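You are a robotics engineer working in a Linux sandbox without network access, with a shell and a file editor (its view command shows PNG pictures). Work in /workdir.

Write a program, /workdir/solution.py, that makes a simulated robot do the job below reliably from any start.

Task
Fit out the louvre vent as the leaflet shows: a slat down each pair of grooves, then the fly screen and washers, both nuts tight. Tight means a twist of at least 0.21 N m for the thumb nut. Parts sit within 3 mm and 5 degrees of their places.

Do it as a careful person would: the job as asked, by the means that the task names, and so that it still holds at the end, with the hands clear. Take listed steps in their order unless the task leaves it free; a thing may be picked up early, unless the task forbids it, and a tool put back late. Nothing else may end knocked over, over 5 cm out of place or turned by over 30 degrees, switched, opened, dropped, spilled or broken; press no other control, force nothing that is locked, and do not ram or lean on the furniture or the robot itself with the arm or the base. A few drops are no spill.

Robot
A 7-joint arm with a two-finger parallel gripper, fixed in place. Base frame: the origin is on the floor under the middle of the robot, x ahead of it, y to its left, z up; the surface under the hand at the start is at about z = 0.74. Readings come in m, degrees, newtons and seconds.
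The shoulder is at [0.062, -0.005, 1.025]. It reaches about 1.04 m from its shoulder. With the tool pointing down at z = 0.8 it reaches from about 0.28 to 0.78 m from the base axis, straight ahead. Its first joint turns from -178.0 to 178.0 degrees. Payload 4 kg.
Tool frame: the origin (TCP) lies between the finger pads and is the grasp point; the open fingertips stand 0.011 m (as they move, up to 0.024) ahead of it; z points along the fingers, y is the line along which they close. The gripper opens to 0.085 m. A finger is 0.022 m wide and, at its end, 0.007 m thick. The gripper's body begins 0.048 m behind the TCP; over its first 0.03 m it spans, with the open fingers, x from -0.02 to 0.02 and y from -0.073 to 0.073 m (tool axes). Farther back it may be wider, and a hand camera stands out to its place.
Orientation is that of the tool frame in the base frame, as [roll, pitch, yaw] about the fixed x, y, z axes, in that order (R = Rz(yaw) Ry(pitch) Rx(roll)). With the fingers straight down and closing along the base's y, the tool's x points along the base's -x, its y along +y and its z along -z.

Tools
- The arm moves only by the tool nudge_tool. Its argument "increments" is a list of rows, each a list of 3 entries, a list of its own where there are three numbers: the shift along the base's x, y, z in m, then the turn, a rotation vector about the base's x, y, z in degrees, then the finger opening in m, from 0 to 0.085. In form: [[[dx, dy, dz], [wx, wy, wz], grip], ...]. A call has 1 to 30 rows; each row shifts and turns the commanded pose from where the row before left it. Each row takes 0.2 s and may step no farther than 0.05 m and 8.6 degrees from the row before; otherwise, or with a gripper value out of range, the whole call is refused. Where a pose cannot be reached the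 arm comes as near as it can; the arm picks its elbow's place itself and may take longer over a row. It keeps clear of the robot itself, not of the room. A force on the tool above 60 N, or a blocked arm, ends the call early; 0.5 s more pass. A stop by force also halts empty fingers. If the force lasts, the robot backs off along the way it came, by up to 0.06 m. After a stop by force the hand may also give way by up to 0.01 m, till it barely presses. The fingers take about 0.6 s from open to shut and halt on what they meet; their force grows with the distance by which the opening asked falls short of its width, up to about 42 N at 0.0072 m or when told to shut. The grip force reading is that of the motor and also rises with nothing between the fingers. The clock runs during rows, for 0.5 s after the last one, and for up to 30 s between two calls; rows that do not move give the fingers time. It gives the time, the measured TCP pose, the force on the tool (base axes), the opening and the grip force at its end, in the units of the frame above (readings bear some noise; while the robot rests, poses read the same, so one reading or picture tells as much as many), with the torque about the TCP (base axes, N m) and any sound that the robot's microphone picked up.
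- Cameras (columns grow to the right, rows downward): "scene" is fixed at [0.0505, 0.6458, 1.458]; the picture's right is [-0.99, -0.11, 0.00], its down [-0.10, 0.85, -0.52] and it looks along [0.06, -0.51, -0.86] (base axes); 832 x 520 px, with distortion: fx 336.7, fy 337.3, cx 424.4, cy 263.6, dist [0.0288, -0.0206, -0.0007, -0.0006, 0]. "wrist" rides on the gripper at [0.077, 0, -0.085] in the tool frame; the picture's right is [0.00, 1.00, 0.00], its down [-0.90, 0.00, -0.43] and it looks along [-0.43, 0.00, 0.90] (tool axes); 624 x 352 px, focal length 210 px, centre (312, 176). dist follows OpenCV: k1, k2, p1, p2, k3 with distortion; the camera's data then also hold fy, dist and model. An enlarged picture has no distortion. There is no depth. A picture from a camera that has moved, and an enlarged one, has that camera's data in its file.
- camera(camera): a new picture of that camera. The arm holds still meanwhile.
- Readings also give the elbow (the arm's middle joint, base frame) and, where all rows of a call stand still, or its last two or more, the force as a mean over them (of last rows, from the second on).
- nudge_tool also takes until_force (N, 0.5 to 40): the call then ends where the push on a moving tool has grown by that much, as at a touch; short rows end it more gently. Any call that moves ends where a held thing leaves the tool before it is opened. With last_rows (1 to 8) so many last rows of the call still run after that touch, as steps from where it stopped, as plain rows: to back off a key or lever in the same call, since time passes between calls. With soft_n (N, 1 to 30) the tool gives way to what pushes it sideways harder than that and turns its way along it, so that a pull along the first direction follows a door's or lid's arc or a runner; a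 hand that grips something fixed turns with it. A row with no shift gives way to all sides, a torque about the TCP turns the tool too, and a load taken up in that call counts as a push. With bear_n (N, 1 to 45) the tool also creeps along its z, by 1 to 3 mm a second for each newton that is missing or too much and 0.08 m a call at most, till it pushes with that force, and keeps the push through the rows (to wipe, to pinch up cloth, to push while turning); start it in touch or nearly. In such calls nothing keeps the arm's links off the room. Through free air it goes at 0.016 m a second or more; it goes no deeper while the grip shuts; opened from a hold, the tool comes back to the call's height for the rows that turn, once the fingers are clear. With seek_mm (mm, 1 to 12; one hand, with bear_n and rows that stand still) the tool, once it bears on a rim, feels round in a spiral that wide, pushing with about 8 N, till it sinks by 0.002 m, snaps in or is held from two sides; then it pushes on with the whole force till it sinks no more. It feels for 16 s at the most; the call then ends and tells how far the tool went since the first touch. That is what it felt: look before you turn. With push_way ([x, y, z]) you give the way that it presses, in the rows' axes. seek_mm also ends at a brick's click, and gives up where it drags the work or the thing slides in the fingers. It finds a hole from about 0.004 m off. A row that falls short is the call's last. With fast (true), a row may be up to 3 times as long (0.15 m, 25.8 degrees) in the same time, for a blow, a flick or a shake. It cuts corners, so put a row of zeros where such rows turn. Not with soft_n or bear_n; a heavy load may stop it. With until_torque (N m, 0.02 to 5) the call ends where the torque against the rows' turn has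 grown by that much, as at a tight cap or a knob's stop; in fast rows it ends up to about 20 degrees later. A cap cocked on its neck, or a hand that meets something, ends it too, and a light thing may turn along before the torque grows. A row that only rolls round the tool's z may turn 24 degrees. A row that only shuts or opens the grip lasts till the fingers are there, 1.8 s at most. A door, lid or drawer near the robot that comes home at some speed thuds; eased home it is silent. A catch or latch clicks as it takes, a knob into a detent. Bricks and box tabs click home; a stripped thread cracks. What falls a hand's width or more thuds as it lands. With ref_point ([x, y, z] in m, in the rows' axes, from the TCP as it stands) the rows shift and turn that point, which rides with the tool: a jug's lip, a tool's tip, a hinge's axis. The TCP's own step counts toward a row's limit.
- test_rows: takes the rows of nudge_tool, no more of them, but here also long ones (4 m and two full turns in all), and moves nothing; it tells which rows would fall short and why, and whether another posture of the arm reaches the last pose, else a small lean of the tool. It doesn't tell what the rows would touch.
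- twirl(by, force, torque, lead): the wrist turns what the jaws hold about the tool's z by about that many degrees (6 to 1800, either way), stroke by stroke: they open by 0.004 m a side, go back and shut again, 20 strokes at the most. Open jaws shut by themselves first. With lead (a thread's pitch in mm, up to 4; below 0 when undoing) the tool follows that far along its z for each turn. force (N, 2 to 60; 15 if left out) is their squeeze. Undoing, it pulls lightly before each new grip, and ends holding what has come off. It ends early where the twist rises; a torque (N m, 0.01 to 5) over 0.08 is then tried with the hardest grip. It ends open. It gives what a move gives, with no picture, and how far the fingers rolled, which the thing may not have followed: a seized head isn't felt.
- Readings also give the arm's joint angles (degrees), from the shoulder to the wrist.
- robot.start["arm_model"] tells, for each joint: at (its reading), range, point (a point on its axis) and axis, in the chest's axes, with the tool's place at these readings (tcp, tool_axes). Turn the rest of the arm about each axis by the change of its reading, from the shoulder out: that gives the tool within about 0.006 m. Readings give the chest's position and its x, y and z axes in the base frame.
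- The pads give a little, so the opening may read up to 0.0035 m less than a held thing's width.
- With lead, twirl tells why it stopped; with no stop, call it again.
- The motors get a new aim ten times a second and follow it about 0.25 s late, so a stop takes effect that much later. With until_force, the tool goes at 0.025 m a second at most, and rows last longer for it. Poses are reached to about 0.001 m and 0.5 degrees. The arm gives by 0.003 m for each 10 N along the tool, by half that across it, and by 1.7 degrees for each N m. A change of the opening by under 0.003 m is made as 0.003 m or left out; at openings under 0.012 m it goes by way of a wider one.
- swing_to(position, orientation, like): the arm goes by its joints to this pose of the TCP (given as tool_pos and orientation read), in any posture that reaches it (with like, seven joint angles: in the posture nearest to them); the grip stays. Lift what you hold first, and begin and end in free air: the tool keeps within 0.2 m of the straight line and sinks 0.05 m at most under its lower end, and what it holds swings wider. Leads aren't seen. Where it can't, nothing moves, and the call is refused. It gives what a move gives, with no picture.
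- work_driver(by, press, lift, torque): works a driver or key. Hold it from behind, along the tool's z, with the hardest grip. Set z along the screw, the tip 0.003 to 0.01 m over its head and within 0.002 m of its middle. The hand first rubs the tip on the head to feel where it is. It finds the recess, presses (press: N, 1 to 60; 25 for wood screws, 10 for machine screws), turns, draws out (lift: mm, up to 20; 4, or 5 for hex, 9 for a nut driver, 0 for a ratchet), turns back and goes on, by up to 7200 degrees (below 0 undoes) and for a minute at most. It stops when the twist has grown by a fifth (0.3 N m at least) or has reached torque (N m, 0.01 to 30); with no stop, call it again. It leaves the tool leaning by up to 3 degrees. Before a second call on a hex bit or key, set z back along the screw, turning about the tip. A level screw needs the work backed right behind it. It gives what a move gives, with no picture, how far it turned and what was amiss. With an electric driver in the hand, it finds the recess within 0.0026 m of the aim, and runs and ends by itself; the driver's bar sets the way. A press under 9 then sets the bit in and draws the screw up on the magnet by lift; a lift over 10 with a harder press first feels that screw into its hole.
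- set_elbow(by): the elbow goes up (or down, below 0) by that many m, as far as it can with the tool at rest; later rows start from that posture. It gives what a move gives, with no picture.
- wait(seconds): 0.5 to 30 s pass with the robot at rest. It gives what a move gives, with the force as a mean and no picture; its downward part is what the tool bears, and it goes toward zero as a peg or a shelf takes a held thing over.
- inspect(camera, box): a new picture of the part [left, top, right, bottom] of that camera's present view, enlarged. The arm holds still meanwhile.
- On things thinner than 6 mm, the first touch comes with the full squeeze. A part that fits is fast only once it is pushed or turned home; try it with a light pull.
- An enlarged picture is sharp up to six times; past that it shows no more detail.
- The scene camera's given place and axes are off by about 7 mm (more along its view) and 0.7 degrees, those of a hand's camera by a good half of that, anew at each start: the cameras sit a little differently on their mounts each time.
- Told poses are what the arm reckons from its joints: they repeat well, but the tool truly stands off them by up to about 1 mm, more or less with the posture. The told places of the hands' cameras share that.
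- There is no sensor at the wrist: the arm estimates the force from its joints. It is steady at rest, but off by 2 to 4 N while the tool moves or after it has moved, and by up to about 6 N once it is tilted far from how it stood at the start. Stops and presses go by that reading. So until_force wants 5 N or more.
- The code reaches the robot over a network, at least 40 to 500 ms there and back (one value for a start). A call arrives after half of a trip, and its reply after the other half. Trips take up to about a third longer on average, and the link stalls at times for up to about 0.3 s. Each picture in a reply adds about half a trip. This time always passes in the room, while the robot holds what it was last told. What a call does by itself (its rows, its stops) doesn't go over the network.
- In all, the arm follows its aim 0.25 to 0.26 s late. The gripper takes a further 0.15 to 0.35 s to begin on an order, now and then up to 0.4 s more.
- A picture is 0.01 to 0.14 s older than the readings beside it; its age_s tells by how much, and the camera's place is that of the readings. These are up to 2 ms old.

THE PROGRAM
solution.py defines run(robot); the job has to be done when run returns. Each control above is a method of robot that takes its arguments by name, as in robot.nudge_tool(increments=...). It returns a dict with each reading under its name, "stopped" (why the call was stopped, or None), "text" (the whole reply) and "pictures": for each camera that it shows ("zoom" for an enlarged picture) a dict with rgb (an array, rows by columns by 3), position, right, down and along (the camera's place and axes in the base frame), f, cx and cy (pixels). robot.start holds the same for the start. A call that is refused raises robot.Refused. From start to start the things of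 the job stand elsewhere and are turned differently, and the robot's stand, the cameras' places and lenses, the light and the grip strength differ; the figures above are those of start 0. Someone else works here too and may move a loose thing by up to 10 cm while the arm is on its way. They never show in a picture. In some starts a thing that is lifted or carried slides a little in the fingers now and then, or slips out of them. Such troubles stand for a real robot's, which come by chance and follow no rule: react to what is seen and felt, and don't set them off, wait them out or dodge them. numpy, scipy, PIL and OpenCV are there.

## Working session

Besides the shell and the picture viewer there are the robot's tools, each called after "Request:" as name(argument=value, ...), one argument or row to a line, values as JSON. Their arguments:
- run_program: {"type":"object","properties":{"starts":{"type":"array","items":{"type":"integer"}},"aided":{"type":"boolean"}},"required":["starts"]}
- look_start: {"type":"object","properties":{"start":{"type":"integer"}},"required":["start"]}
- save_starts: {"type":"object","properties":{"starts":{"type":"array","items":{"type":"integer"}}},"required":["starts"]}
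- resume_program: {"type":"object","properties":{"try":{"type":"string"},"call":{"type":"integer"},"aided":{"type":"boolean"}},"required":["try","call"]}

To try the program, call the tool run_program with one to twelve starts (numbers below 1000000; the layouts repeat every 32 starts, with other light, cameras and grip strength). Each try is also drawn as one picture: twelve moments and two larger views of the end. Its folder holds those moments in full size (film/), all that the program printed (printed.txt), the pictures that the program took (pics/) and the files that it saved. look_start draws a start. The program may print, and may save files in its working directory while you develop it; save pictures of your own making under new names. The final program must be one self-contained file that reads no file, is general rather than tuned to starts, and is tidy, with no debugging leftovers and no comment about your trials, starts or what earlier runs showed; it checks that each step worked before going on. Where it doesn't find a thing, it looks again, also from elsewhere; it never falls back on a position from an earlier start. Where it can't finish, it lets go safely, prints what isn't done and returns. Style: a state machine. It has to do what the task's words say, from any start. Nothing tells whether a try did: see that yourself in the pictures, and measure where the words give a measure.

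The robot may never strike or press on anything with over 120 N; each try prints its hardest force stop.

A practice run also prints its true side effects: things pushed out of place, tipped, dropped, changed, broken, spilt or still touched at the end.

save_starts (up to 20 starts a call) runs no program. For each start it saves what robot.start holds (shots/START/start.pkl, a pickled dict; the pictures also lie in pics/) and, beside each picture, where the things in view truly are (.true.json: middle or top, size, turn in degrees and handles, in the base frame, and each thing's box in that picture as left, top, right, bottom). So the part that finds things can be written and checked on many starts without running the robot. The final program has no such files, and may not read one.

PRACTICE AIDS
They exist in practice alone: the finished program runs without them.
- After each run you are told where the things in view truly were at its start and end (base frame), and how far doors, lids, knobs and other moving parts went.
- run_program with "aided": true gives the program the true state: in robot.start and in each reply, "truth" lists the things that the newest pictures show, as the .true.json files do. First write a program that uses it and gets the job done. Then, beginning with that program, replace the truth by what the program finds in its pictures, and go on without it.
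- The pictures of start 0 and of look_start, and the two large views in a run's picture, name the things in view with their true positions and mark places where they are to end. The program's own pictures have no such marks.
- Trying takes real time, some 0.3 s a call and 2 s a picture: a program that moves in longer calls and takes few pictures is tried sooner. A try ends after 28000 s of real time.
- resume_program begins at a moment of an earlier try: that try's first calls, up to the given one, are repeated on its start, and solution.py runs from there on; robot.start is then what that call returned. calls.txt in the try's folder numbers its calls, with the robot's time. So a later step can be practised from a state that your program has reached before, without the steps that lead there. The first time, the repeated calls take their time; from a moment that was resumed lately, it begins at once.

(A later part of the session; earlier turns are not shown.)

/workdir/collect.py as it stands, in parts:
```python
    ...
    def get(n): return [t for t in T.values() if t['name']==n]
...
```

```bash
cd /workdir; ls; cat src/10_arm.py; cat geo0.py
```

```text
collect.py
geo0.py
k0_-0.5.npy
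k0_0.npy
kin0.py
kin1.py
lib0.py
m1.py
m2.py
m3.py
m_scene0.png
m_scene1.png
m_scene2.png
m_scene3.png
m_wrist0.png
m_wrist1.png
m_wrist2.png
m_wrist3.png
mont.py
pics
runs
shots
solution.py
src
start0
summ.py
v1.png
v2.png
v3.png
# ---------------------------------------------------------------- geometry

UP = np.array([0.0, 0.0, 1.0])


def unit(v):
    v = np.asarray(v, float)
    return v / np.linalg.norm(v, axis=-1, keepdims=True)


def turn(axis, degrees):
    return Rotation.from_euler(axis, degrees, degrees=True).as_matrix()


def rotvec(matrix):
    return Rotation.from_matrix(matrix).as_rotvec(degrees=True)


def from_rotvec(degrees):
    return Rotation.from_rotvec(degrees, degrees=True).as_matrix()


def wrap(degrees, period=360.0):
    return (degrees + period / 2) % period - period / 2


def bearing(v):
    return float(np.degrees(np.arctan2(v[1], v[0])))


def along_bearing(degrees):
    return turn("z", degrees)[:, 0]


def hand_axes(heading, lean=0.0):
    """Fingers down, the camera side toward `heading`, the tips leaned that way."""
    return turn("z", heading) @ turn("y", -lean) @ np.diag([1.0, -1.0, -1.0])


class Pose:
    """A place `p` and the axes `R` that stand there."""

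    def __init__(self, p, R=None):
        self.p = np.array(p, float)
        self.R = np.eye(3) if R is None else np.array(R, float)

    @staticmethod
    def flat(x, y, z, yaw):
        return Pose([x, y, z], turn("z", yaw))

    def __mul__(self, other):
        return Pose(self.out(other.p), self.R @ other.R)

    def inverse(self):
        return Pose(-self.p @ self.R, self.R.T)

    def out(self, points):
        return np.asarray(points, float) @ self.R.T + self.p

    def into(self, points):
        return (np.asarray(points, float) - self.p) @ self.R

    def shifted(self, by):
        return Pose(self.p + by, self.R)

    def adjusted(self, x):
        """Shifted by x[:3] (mm) and turned by x[3:6] (degrees) in its own axes."""
        return self * Pose(np.asarray(x[:3]) * 1e-3, from_rotvec(x[3:6]))

    @property
    def yaw(self):
        return bearing(self.R[:, 0])


# ---------------------------------------------------------------- the arm

class Kinematics:
    """The arm as shoulder, elbow and wrist, sized from the robot's own model."""

    SWIVELS = np.radians(np.arange(-70.0, 71.0, 5.0))

    def __init__(self, start):
        model = start["arm_model"]
        points = np.array(model["point"]) + start["chest position"]
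        self.shoulder = np.array([points[0, 0], points[0, 1], points[1, 2]])
        self.upper = np.linalg.norm(points[3] - points[1])
        self.fore = np.linalg.norm(points[5] - points[3])
        self.hand = np.linalg.norm(np.array(model["tcp"]) + start["chest position"] - points[5])
        self.limit = np.array(model["range"])[:, 1]

    def azimuth(self, p):
        return bearing(np.asarray(p) - self.shoulder)

    def postures(self, pose):
        """Joint angles that reach a pose: each elbow swivel, with the wrist bent either way."""
        reach = pose.p - self.hand * pose.R[:, 2] - self.shoulder
        span = np.linalg.norm(reach)
        bend = (span ** 2 - self.upper ** 2 - self.fore ** 2) / (2 * self.upper * self.fore)
        if abs(bend) >= 1:
            return np.full((2 * len(self.SWIVELS), 7), 200.0)
        line = reach / span
        foot = (span ** 2 + self.upper ** 2 - self.fore ** 2) / (2 * span)
        rise = unit(UP - line * line[2])
        ring = np.outer(np.cos(self.SWIVELS), rise) + np.outer(np.sin(self.SWIVELS), np.cross(rise, line))
        elbow = foot * line + np.sqrt(self.upper ** 2 - foot ** 2) * ring
        upper, fore = unit(elbow), unit(reach - elbow)
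        hinge = unit(np.cross(upper, fore))

        def ball(M, sign):
            return np.c_[np.arctan2(sign * M[:, 1, 2], sign * M[:, 0, 2]),
                         sign * np.arccos(np.clip(M[:, 2, 2], -1, 1)),
                         np.arctan2(sign * M[:, 2, 1], -sign * M[:, 2, 0])]

        shoulder = ball(np.stack([np.cross(hinge, upper), hinge, upper], 2), 1) * [1, 1, -1]
        wrist = np.stack([np.cross(hinge, fore), hinge, fore], 1) @ pose.R @ np.diag([-1.0, -1.0, 1.0])
        knee = np.full(len(elbow), np.arccos(bend))
        return np.degrees(np.vstack([np.c_[shoulder, knee, ball(wrist, s) * [-1, 1, -1]] for s in (1, -1)]))

    def slack(self, q):
        """Degrees to the nearest joint limit or straightened joint, for each posture."""
        room = self.limit - np.abs(q)
        room[:, 3] *= 2
        return np.c_[room, q[:, 3], np.abs(q[:, 5])].min(1)

    def slack_along(self, poses):
        """Each posture at the first pose, with the least slack it keeps through all the poses."""
        every = [self.postures(pose) for pose in poses]
        slack = np.min([self.slack(q) for q in every], 0)
        wraps = np.max([np.abs(q - every[0]).max(1) for q in every], 0) > 150
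        return every[0], np.where(wraps, -180.0, slack)

    def tool(self, q):
        R = turn("z", q[0]) @ turn("y", q[1]) @ turn("z", -q[2])
        p = self.shoulder + self.upper * R[:, 2]
        R = R @ turn("y", q[3])
        p = p + self.fore * R[:, 2]
        R = R @ turn("z", -q[4]) @ turn("y", q[5]) @ turn("z", -q[6])
        return Pose(p + self.hand * R[:, 2], R @ np.diag([-1.0, -1.0, 1.0]))
import numpy as np, cv2, pickle
from scipy.spatial.transform import Rotation as Rot
from scipy.optimize import least_squares
from scipy.ndimage import map_coordinates, gaussian_filter
class V:
    def __init__(s,f):
        r=pickle.load(open(f,'rb')); p=list(r['pictures'].values())[0]; s.name=f
        s.rgb=p['rgb']; s.c=np.array(p['position']); M=np.array([p['right'],p['down'],p['along']]).T
        U,_,Vt=np.linalg.svd(M); s.M=U@Vt; s.f=p['f']; s.cx=p['cx']; s.cy=p['cy']; s.pose=r.get('pose')
        s.g=gaussian_filter(s.rgb.astype(float),(0.7,0.7,0))
    def cam(s,k):
        return s.c+s.M@k[:3], s.M@Rot.from_rotvec(k[3:6]).as_matrix()
    def proj(s,P,k,off=0.0):
        c,M=s.cam(k); q=(np.asarray(P)-c)@M
        f=s.f*(1+(k[6] if len(k)>6 else 0))
        return np.stack([f*q[...,0]/q[...,2]+s.cx+off,f*q[...,1]/q[...,2]+s.cy+off],-1)
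    def rect(s,k,o,ex,ey,w,h,res,off=0.0):
        X,Y=np.meshgrid(np.arange(int(w/res))*res,np.arange(int(h/res))*res)
        P=np.array(o)+X[...,None]*np.array(ex)+Y[...,None]*np.array(ey)
        uv=s.proj(P,k,off).astype(np.float32)
        return cv2.remap(s.rgb,uv[...,0],uv[...,1],cv2.INTER_CUBIC)
def find(v,P,T,k,rad,off):
    uv=v.proj(P,k,off); t=v.proj(P+T*1e-3,k,off)-uv; t/=np.linalg.norm(t,axis=1)[:,None]; n=np.c_[-t[:,1],t[:,0]]
    ds=np.arange(-rad,rad+.01,0.25); pts=uv[:,None]+ds[None,:,None]*n[:,None]
    I=np.stack([map_coordinates(v.g[...,c],[pts[...,1],pts[...,0]],order=1) for c in range(3)],-1)
    g=np.linalg.norm(I[:,4:]-I[:,:-4],axis=2); d=ds[2:-2]
    j=g.argmax(1); ok=(uv[:,0]>rad)&(uv[:,0]<624-rad)&(uv[:,1]>rad)&(uv[:,1]<352-rad)&(g.max(1)>25)
    c,M=v.cam(k); ok&=((P-c)@M)[:,2]>0.02
    w=np.clip(g-0.6*g.max(1)[:,None],0,None)*(abs(d[None]-d[j][:,None])<2); dd=(w*d).sum(1)/(w.sum(1)+1e-9)
    return ok,uv+dd[:,None]*n,n
```

```bash
cd /workdir; cat m1.py; cat collect.py; cat mont.py; ls runs; ls runs/007_start1
```

```text
from geo0 import *
import sys
fs=['runs/003_start0/'+n+'.pkl' for n in ['frame','framez','frame2','frame2z']]+['runs/004_start0/'+n+'.pkl' for n in ['wall','wall_z0','top1','top1_z0','top2','top2_z0','over','wallb']]
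vs=[V(f) for f in fs]
def model(g):
    x,y,a,H,A,B,ai=g
    segs=[((-A,-B),(A,-B)),((A,-B),(A,B)),((A,B),(-A,B)),((-A,B),(-A,-B)),((ai,-.085),(ai,.085)),((-ai,-.085),(-ai,.085))]
    P=[];T=[]
    for p,q in segs:
        p=np.r_[p,0];q=np.r_[q,0]; s=np.linspace(.05,.95,30)[:,None]
        P.append(p+(q-p)*s);T.append(np.tile((q-p)/np.linalg.norm(q-p),(30,1)))
    R=Rot.from_euler('z',a).as_matrix()
    return np.vstack(P)@R.T+[x,y,H],np.vstack(T)@R.T
for off in (0,-0.5):
  g=np.array([.45,.15,0,.79,.15,.13,.112]);k=np.zeros(7)
  for rad in (14,10,6,4,3,3):
    P,T=model(g); obs=[find(v,P,T,k,rad,off) for v in vs]
    def res(x):
        P,_=model(x[:7]); r=[((v.proj(P,x[7:],off)-e)*n).sum(1)[ok] for v,(ok,e,n) in zip(vs,obs)]
        return np.r_[np.concatenate(r),(x[4]-.15)*1e5,(x[5]-.13)*1e5,x[7:10]*100,x[10:13]*50,x[13]*10]
    o=least_squares(res,np.r_[g,k],loss='cauchy',f_scale=rad/8,x_scale=1e-3); g=o.x[:7];k=o.x[7:]
  print(off,np.round(g,5),np.round(k[:3]*1e3,2),np.round(np.degrees(k[3:6]),2),k[6],np.median(abs(o.fun)))
  P,_=model(g)
  print([round(float(np.median(abs(((v.proj(P,k,off)-e)*n).sum(1)[ok]))),2) for v,(ok,e,n) in zip(vs,obs)])
  np.save(f'k0_{off}.npy',np.r_[g,k])
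import numpy as np, cv2, pickle, json
from scipy.spatial.transform import Rotation
#ARM
CAM=np.array([0.077,0,-0.085])
def run(robot):
    K=Kinematics(robot.start); st={'r':robot.start}; T={}
    def upd(r):
        for t in r.get('truth',[]): T[(t['name'],tuple(np.round(t['centre'],2)))]=t
    upd(robot.start)
    def cur(): return Pose(st['r']['tool_pos'],Rotation.from_euler('xyz',st['r']['orientation'],degrees=True).as_matrix())
    def swing(P):
        q,s=K.slack_along([P]); q0=np.array(st['r']['joint angles'])
        j=(np.minimum(s,35)-0.15*np.abs(q-q0).max(1)-0.1*np.abs(q[:,2])).argmax()
        if s[j]<8: print('skip',P.p,s[j]); return False
        try: st['r']=robot.swing_to(position=P.p.tolist(),orientation=Rotation.from_matrix(P.R).as_euler('xyz',degrees=True).tolist(),like=q[j].tolist())
        except robot.Refused as e: print('refused',e,q0,q[j].round()); return False
        r=st['r']; print(r['time_s'],'dq',np.abs(np.array(r['joint angles'])-q[j]).max().round(1),'travel',np.abs(q[j]-q0).max().round(),'slack',s[j].round(),r['stopped'])
        return True
    def shot(name,box=None):
        r=robot.camera(camera='wrist') if box is None else robot.inspect(camera='wrist',box=box); upd(r)
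        p=list(r['pictures'].values())[0]; p=dict(p); p['rgb']=cv2.imencode('.png',p['rgb'])[1]
        D[name]=dict(pic=p,read={k:v for k,v in st['r'].items() if k not in('pictures','truth','text')})
    def cam_at(c,h,t):
        R=hand_axes(h,t); return Pose(np.array(c)-R@CAM,R)
    def aim(pt,h,t,d):
        R=hand_axes(h,t); look=hand_axes(h,t-25.4+9)[:,2]; return cam_at(np.array(pt)-look*d,h,t)
    D={}
    st['r']=robot.nudge_tool(increments=[[[0,0,(1.12-cur().p[2])/4],[0,0,0],0.02]]*4)
    order=[45,0,-45] if cur().p[1]>0 else [-45,0,45]
    for a in order:
        if swing(cam_at(np.r_[K.shoulder[:2],1.22]+0.42*along_bearing(a),a,25.4)): shot(f'survey{a}')
    def get(n): return [t for t in T.values() if t['name']==n]
    F=get('louvre frame')[0]; fc=np.array(F['centre']); fc[2]=0.795; az=K.azimuth(fc); fy=F['yaw']+90
    for i,(h,t,d) in enumerate([(-90,25,.23),(-90,-5,.17),(-45,40,.2),(0,0,.24),(0,-15,.18),(45,40,.2),(90,-5,.17),(90,25,.23)]):
        if swing(aim(fc,fy+h,t,d)): shot(f'cal{i}')
    S=np.mean([t['centre'] for t in get('louvre slat')],0); sy=get('louvre slat')[0]['yaw']+180
    if swing(aim([S[0],S[1],.802],sy,25.4,.25)): shot('rack')
    if swing(aim([S[0],S[1],.802],sy,35,.15)): shot('rack2')
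    for v in (0.2,-0.1,-0.35):
        c=fc+turn('z',fy)@[0.19,v,0]; c[2]=1.12
        if swing(cam_at(c,K.azimuth(c),25.4)): shot(f'parts{v}')
    S=np.array(get('fly screen')[0]['centre']); a=K.azimuth(S)
    if swing(aim([S[0],S[1],.748],a,10,.26)): shot('screen')
    for i,t in enumerate(get('rubber washer')+get('thumb nut')):
        c=np.array(t['centre']); a=K.azimuth(c); 
        swing(cam_at([c[0]-.03,c[1],1.05],a,25.4))
        if swing(cam_at([c[0],c[1],0.95],a,25.4)): shot(f'part{i}'); shot(f'part{i}z',[260,146,364,205])
    D['truth']=list(T.values())
    pickle.dump(D,open('data.pkl','wb'))
import sys,cv2,numpy as np
# mont.py out cols scale files...
out,cols,sc=sys.argv[1],int(sys.argv[2]),float(sys.argv[3])
ims=[cv2.imread(f) for f in sys.argv[4:]]
h,w=ims[0].shape[:2]; w=int(w*sc); h=int(h*sc)
ims=[cv2.resize(i,(w,h),interpolation=cv2.INTER_CUBIC if sc>1 else cv2.INTER_AREA) for i in ims]
while len(ims)%cols: ims.append(ims[0]*0)
cv2.imwrite(out,np.vstack([np.hstack(ims[i:i+cols]) for i in range(0,len(ims),cols)]))
003_start0
004_start0
005_start0
006_start0
007_start0
007_start1
007_start10
007_start14
007_start17
007_start20
007_start24
007_start26
007_start29
007_start6
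007_start7
007_start8
calls.txt
data.pkl
film
film.png
pics
printed.txt
solution.py
```

```bash
cd /workdir; cat > ds.py <<'E'
import pickle,cv2,numpy as np
STARTS=[0,1,6,7,8,10,14,17,20,24,26,29]
def load(s):
    D=pickle.load(open(f'/workdir/runs/007_start{s}/data.pkl','rb'))
    for k,v in D.items():
        if k!='truth': v['pic']['rgb']=cv2.imdecode(v['pic']['rgb'],1)
    return D
def sheet(ims,cols,out,sc=1):
    h=max(i.shape[0] for i in ims); w=max(i.shape[1] for i in ims)
    o=[]
    for i in ims:
        if i.ndim==2: i=np.dstack([i]*3)
        c=np.zeros((h,w,3),np.uint8); c[:i.shape[0],:i.shape[1]]=np.clip(i,0,255); o.append(c)
    while len(o)%cols: o.append(o[0]*0)
    m=np.vstack([np.hstack(o[i:i+cols]) for i in range(0,len(o),cols)])
    if sc!=1: m=cv2.resize(m,None,fx=sc,fy=sc,interpolation=cv2.INTER_AREA if sc<1 else cv2.INTER_CUBIC)
    cv2.imwrite(out,m[...,::-1])
E
python -c "
from ds import *
D=load(1)
ks=[k for k in D if k!='truth']; print(ks)
sheet([D[k]['pic']['rgb'] for k in ks],4,'v1.png',0.8)
"
```

```text
['survey-45', 'survey0', 'survey45', 'cal0', 'cal1', 'cal2', 'cal3', 'cal4', 'cal5', 'cal6', 'cal7', 'rack', 'rack2', 'parts0.2', 'parts-0.1', 'parts-0.35', 'screen', 'part0', 'part0z', 'part1', 'part1z', 'part2', 'part2z', 'part3', 'part3z']
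```

View /workdir/v1.png

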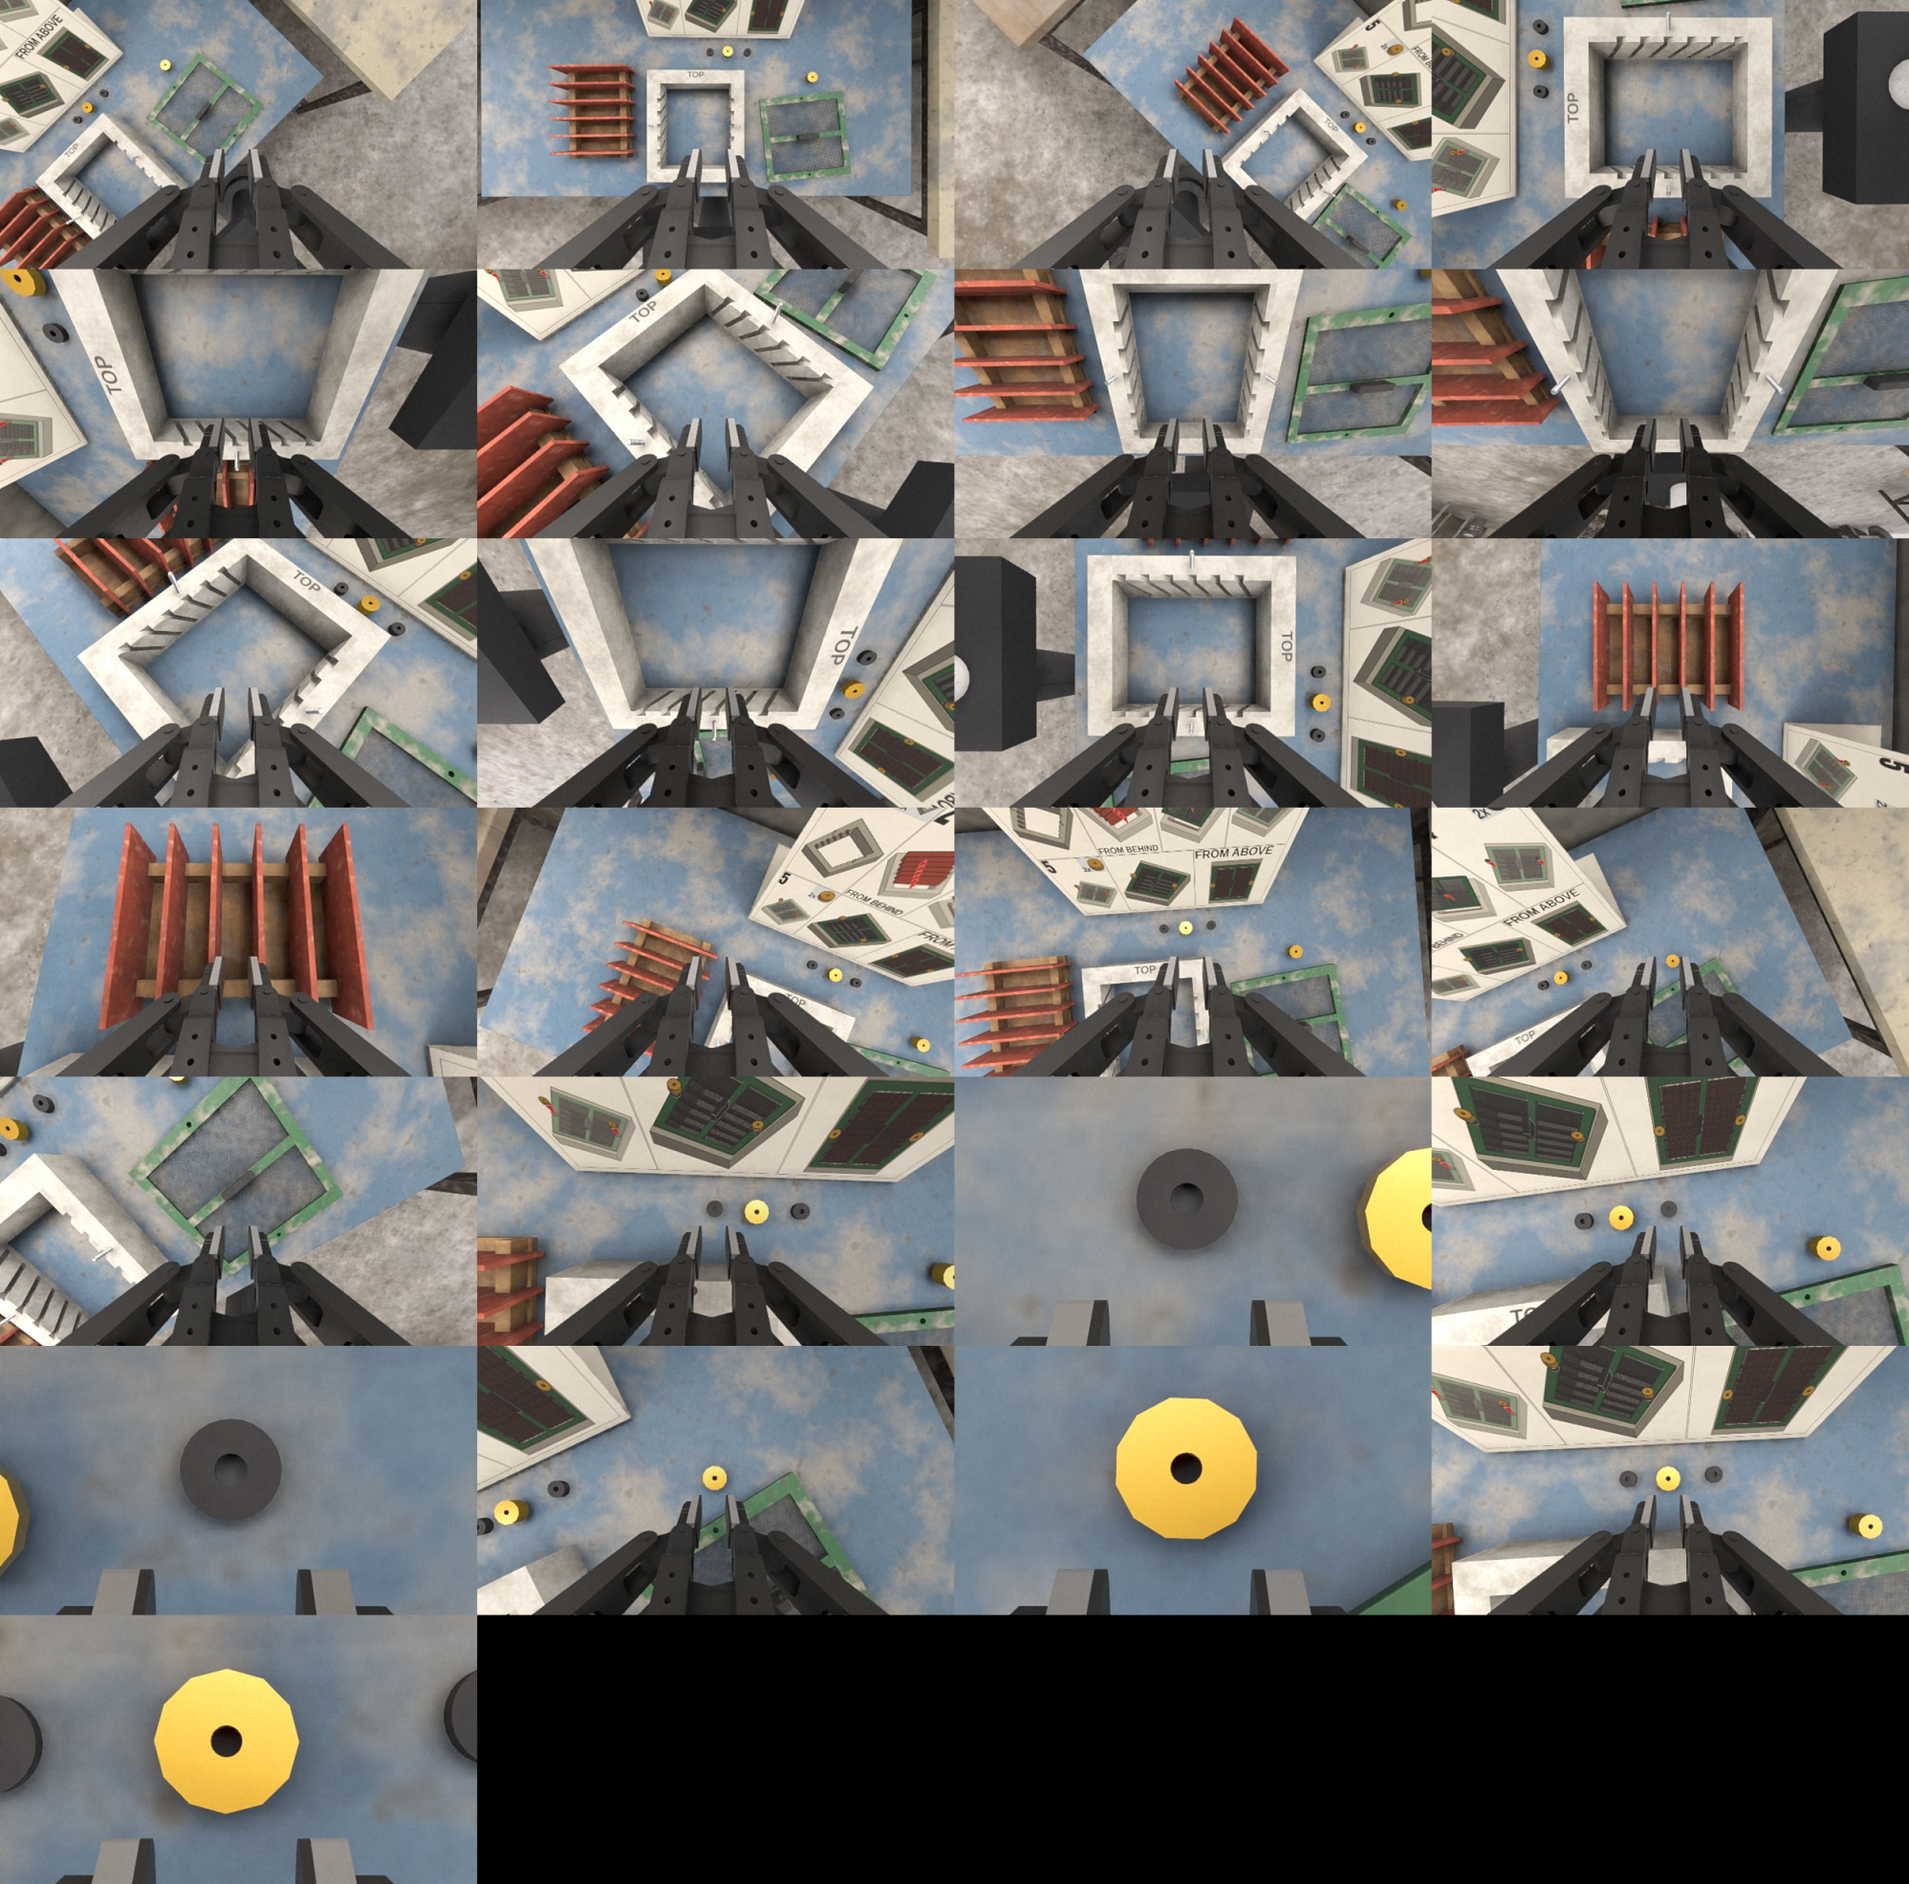

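View /workdir/start0/pics/000_scene.png

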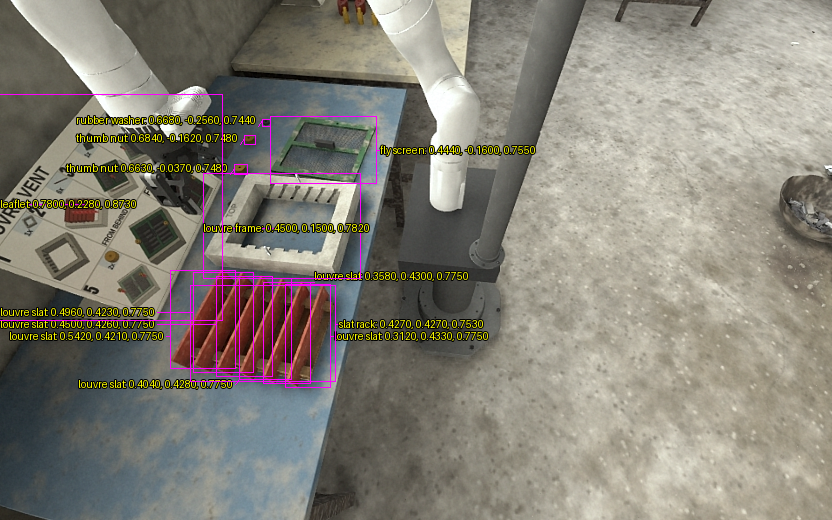

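```bash
cd /workdir; python -c "
from ds import *
sheet([load(s)['survey0']['pic']['rgb'] for s in STARTS],3,'v1.png',1)
"
cat > lay.py <<'E'
import json,glob,numpy as np
for s in range(32):
    T={}
    for f in glob.glob(f'shots/{s}/**/*.true.json',recursive=True):
        d=json.load(open(f)); d=d if isinstance(d,list) else d.get('things',d)
        for t in d: T[(t['name'],tuple(np.round(t['centre'],3)))]=t
    g=lambda n:[t for t in T.values() if t['name']==n]
    fmt=lambda t:f"({t['centre'][0]:.2f},{t['centre'][1]:.2f}|{t['yaw']:.0f})"
    print(s,'F',*map(fmt,g('louvre frame')),'R',*map(fmt,g('slat rack')),'S',*map(fmt,g('fly screen')),'L',*map(fmt,g('leaflet')),'P',*[f"{t['centre'][0]:.2f},{t['centre'][1]:.2f}" for t in g('rubber washer')+g('thumb nut')])
E
python lay.py
```

```text
0 F (0.45,0.15|-90) R (0.43,0.43|-93) S (0.44,-0.16|-94) L (0.78,0.23|-86) P 0.67,-0.26 0.64,0.09 0.68,-0.16 0.66,-0.04
1 F R S (0.47,-0.27|-174) L P 0.72,0.01 0.72,-0.10 0.65,-0.29 0.72,-0.04
2 F (0.50,0.15|-90) R S (0.46,-0.15|-85) L P 0.72,-0.26 0.70,-0.16 0.75,-0.18 0.65,-0.34
3 F (0.45,0.15|-90) R S (0.44,-0.14|-92) L P 0.76,-0.09 0.60,-0.09 0.72,-0.23 0.61,-0.24
4 F (0.50,0.05|-90) R (0.50,0.35|-89) S (0.50,-0.22|-88) L P 0.71,0.13 0.76,-0.23 0.54,-0.42 0.75,-0.29
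5 F (0.55,0.15|-90) R (0.55,0.43|-96) S (0.50,-0.18|-88) L P 0.70,-0.08 0.69,-0.03 0.75,0.11 0.70,-0.14
6 F (0.40,0.00|-90) R S (0.38,-0.34|-67) L P 0.61,-0.23 0.66,-0.24 0.67,-0.41 0.61,-0.17
7 F (0.45,0.00|-90) R (0.45,0.32|-71) S (0.43,-0.33|-107) L P 0.64,-0.30 0.72,-0.39 0.63,-0.17 0.62,-0.23
8 F (0.45,0.20|-90) R S (0.41,-0.18|79) L (0.82,0.20|-91) P 0.60,-0.12 0.64,0.24 0.76,-0.11 0.64,0.02
9 F (0.55,0.10|-90) R (0.58,0.39|-79) S (0.52,-0.19|-90) L P 0.75,0.07 0.71,-0.28 0.75,-0.04 0.62,-0.35
10 F (0.35,-0.28|-135) R (0.60,-0.07|-112) S (0.06,-0.56|58) L P 0.21,-0.43 0.36,-0.52 0.24,-0.40 0.26,-0.72
11 F (0.45,0.15|-90) R S (0.39,-0.17|0) L P 0.55,-0.16 0.60,-0.16 0.60,-0.26 0.64,-0.04
12 F (0.45,0.20|-90) R (0.45,0.47|-87) S (0.42,-0.10|-2) L P 0.63,0.07 0.50,-0.28 0.70,-0.07 0.64,0.18
13 F (0.45,0.15|-90) R S (0.41,-0.26|-69) L (0.80,0.10|-95) P 0.63,0.20 0.60,-0.17 0.63,-0.29 0.62,-0.10
14 F R (0.52,0.35|-82) S (0.55,-0.31|103) L P 0.76,0.12 0.77,-0.24 0.78,-0.30 0.78,-0.09
15 F (0.50,0.20|-90) R S (0.47,-0.12|99) L P 0.65,-0.23 0.68,0.27 0.69,0.12 0.67,-0.11
16 F (0.50,0.10|-90) R S (0.44,-0.19|-88) L P 0.67,-0.07 0.67,-0.17 0.62,-0.31 0.71,-0.23
17 F (0.45,0.15|-90) R (0.48,0.44|-66) S (0.42,-0.21|-102) L (0.79,0.18|-87) P 0.63,-0.13 0.64,0.25 0.57,-0.02 0.63,-0.29
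18 F (0.45,0.05|-90) R (0.39,0.33|-90) S (0.40,-0.29|172) L P 0.70,-0.17 0.65,-0.06 0.58,-0.11 0.65,-0.15
19 F (0.45,0.10|-90) R (0.49,0.39|-106) S (0.46,-0.21|-177) L (0.78,0.17|-89) P 0.65,0.14 0.63,-0.21 0.73,-0.19 0.76,-0.29
20 F (0.55,0.15|-90) R (0.53,0.45|-93) S (0.51,-0.24|1) L P 0.57,-0.02 0.72,-0.09 0.76,-0.32 0.67,-0.09
21 F (0.50,0.10|-90) R (0.49,0.38|-96) S (0.46,-0.26|-169) L P 0.76,-0.27 0.73,-0.37 0.66,-0.20 0.62,-0.08
22 F (0.50,0.15|-90) R (0.48,0.46|-101) S (0.45,-0.18|2) L P 0.68,0.18 0.61,-0.06 0.64,-0.22 0.62,-0.34
23 F (0.45,0.10|-90) R (0.43,0.40|-104) S (0.40,-0.18|-90) L P 0.59,-0.27 0.65,0.12 0.65,-0.27 0.71,-0.25
24 F (0.45,0.15|-90) R S (0.46,-0.27|-25) L P 0.41,-0.05 0.72,-0.04 0.56,-0.05 0.65,-0.05
25 F (0.45,0.20|-90) R S (0.43,-0.12|167) L P 0.81,-0.14 0.65,-0.04 0.74,-0.01 0.71,-0.14
26 F (0.55,0.10|-90) R (0.56,0.43|-64) S (0.52,-0.21|-90) L P 0.75,-0.01 0.77,0.08 0.73,-0.30 0.71,-0.10
27 F (0.40,0.15|-90) R (0.41,0.42|-97) S (0.37,-0.18|-75) L (0.75,0.15|-94) P 0.58,0.10 0.55,-0.12 0.57,-0.05 0.60,-0.16
28 F (0.45,0.20|-90) R (0.45,0.52|-84) S (0.41,-0.12|92) L P 0.56,0.04 0.66,0.03 0.64,-0.13 0.58,-0.05
29 F R S (0.45,-0.13|179) L P 0.62,-0.14 0.66,-0.04 0.64,0.30 0.66,-0.19
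30 F R S (0.40,-0.10|-86) L P 0.64,0.28 0.58,-0.06 0.59,-0.31 0.69,-0.06
31 F (0.40,0.20|-90) R (0.41,0.49|-91) S (0.34,-0.10|-84) L P 0.59,0.19 0.54,-0.12 0.56,0.02 0.59,-0.06
```

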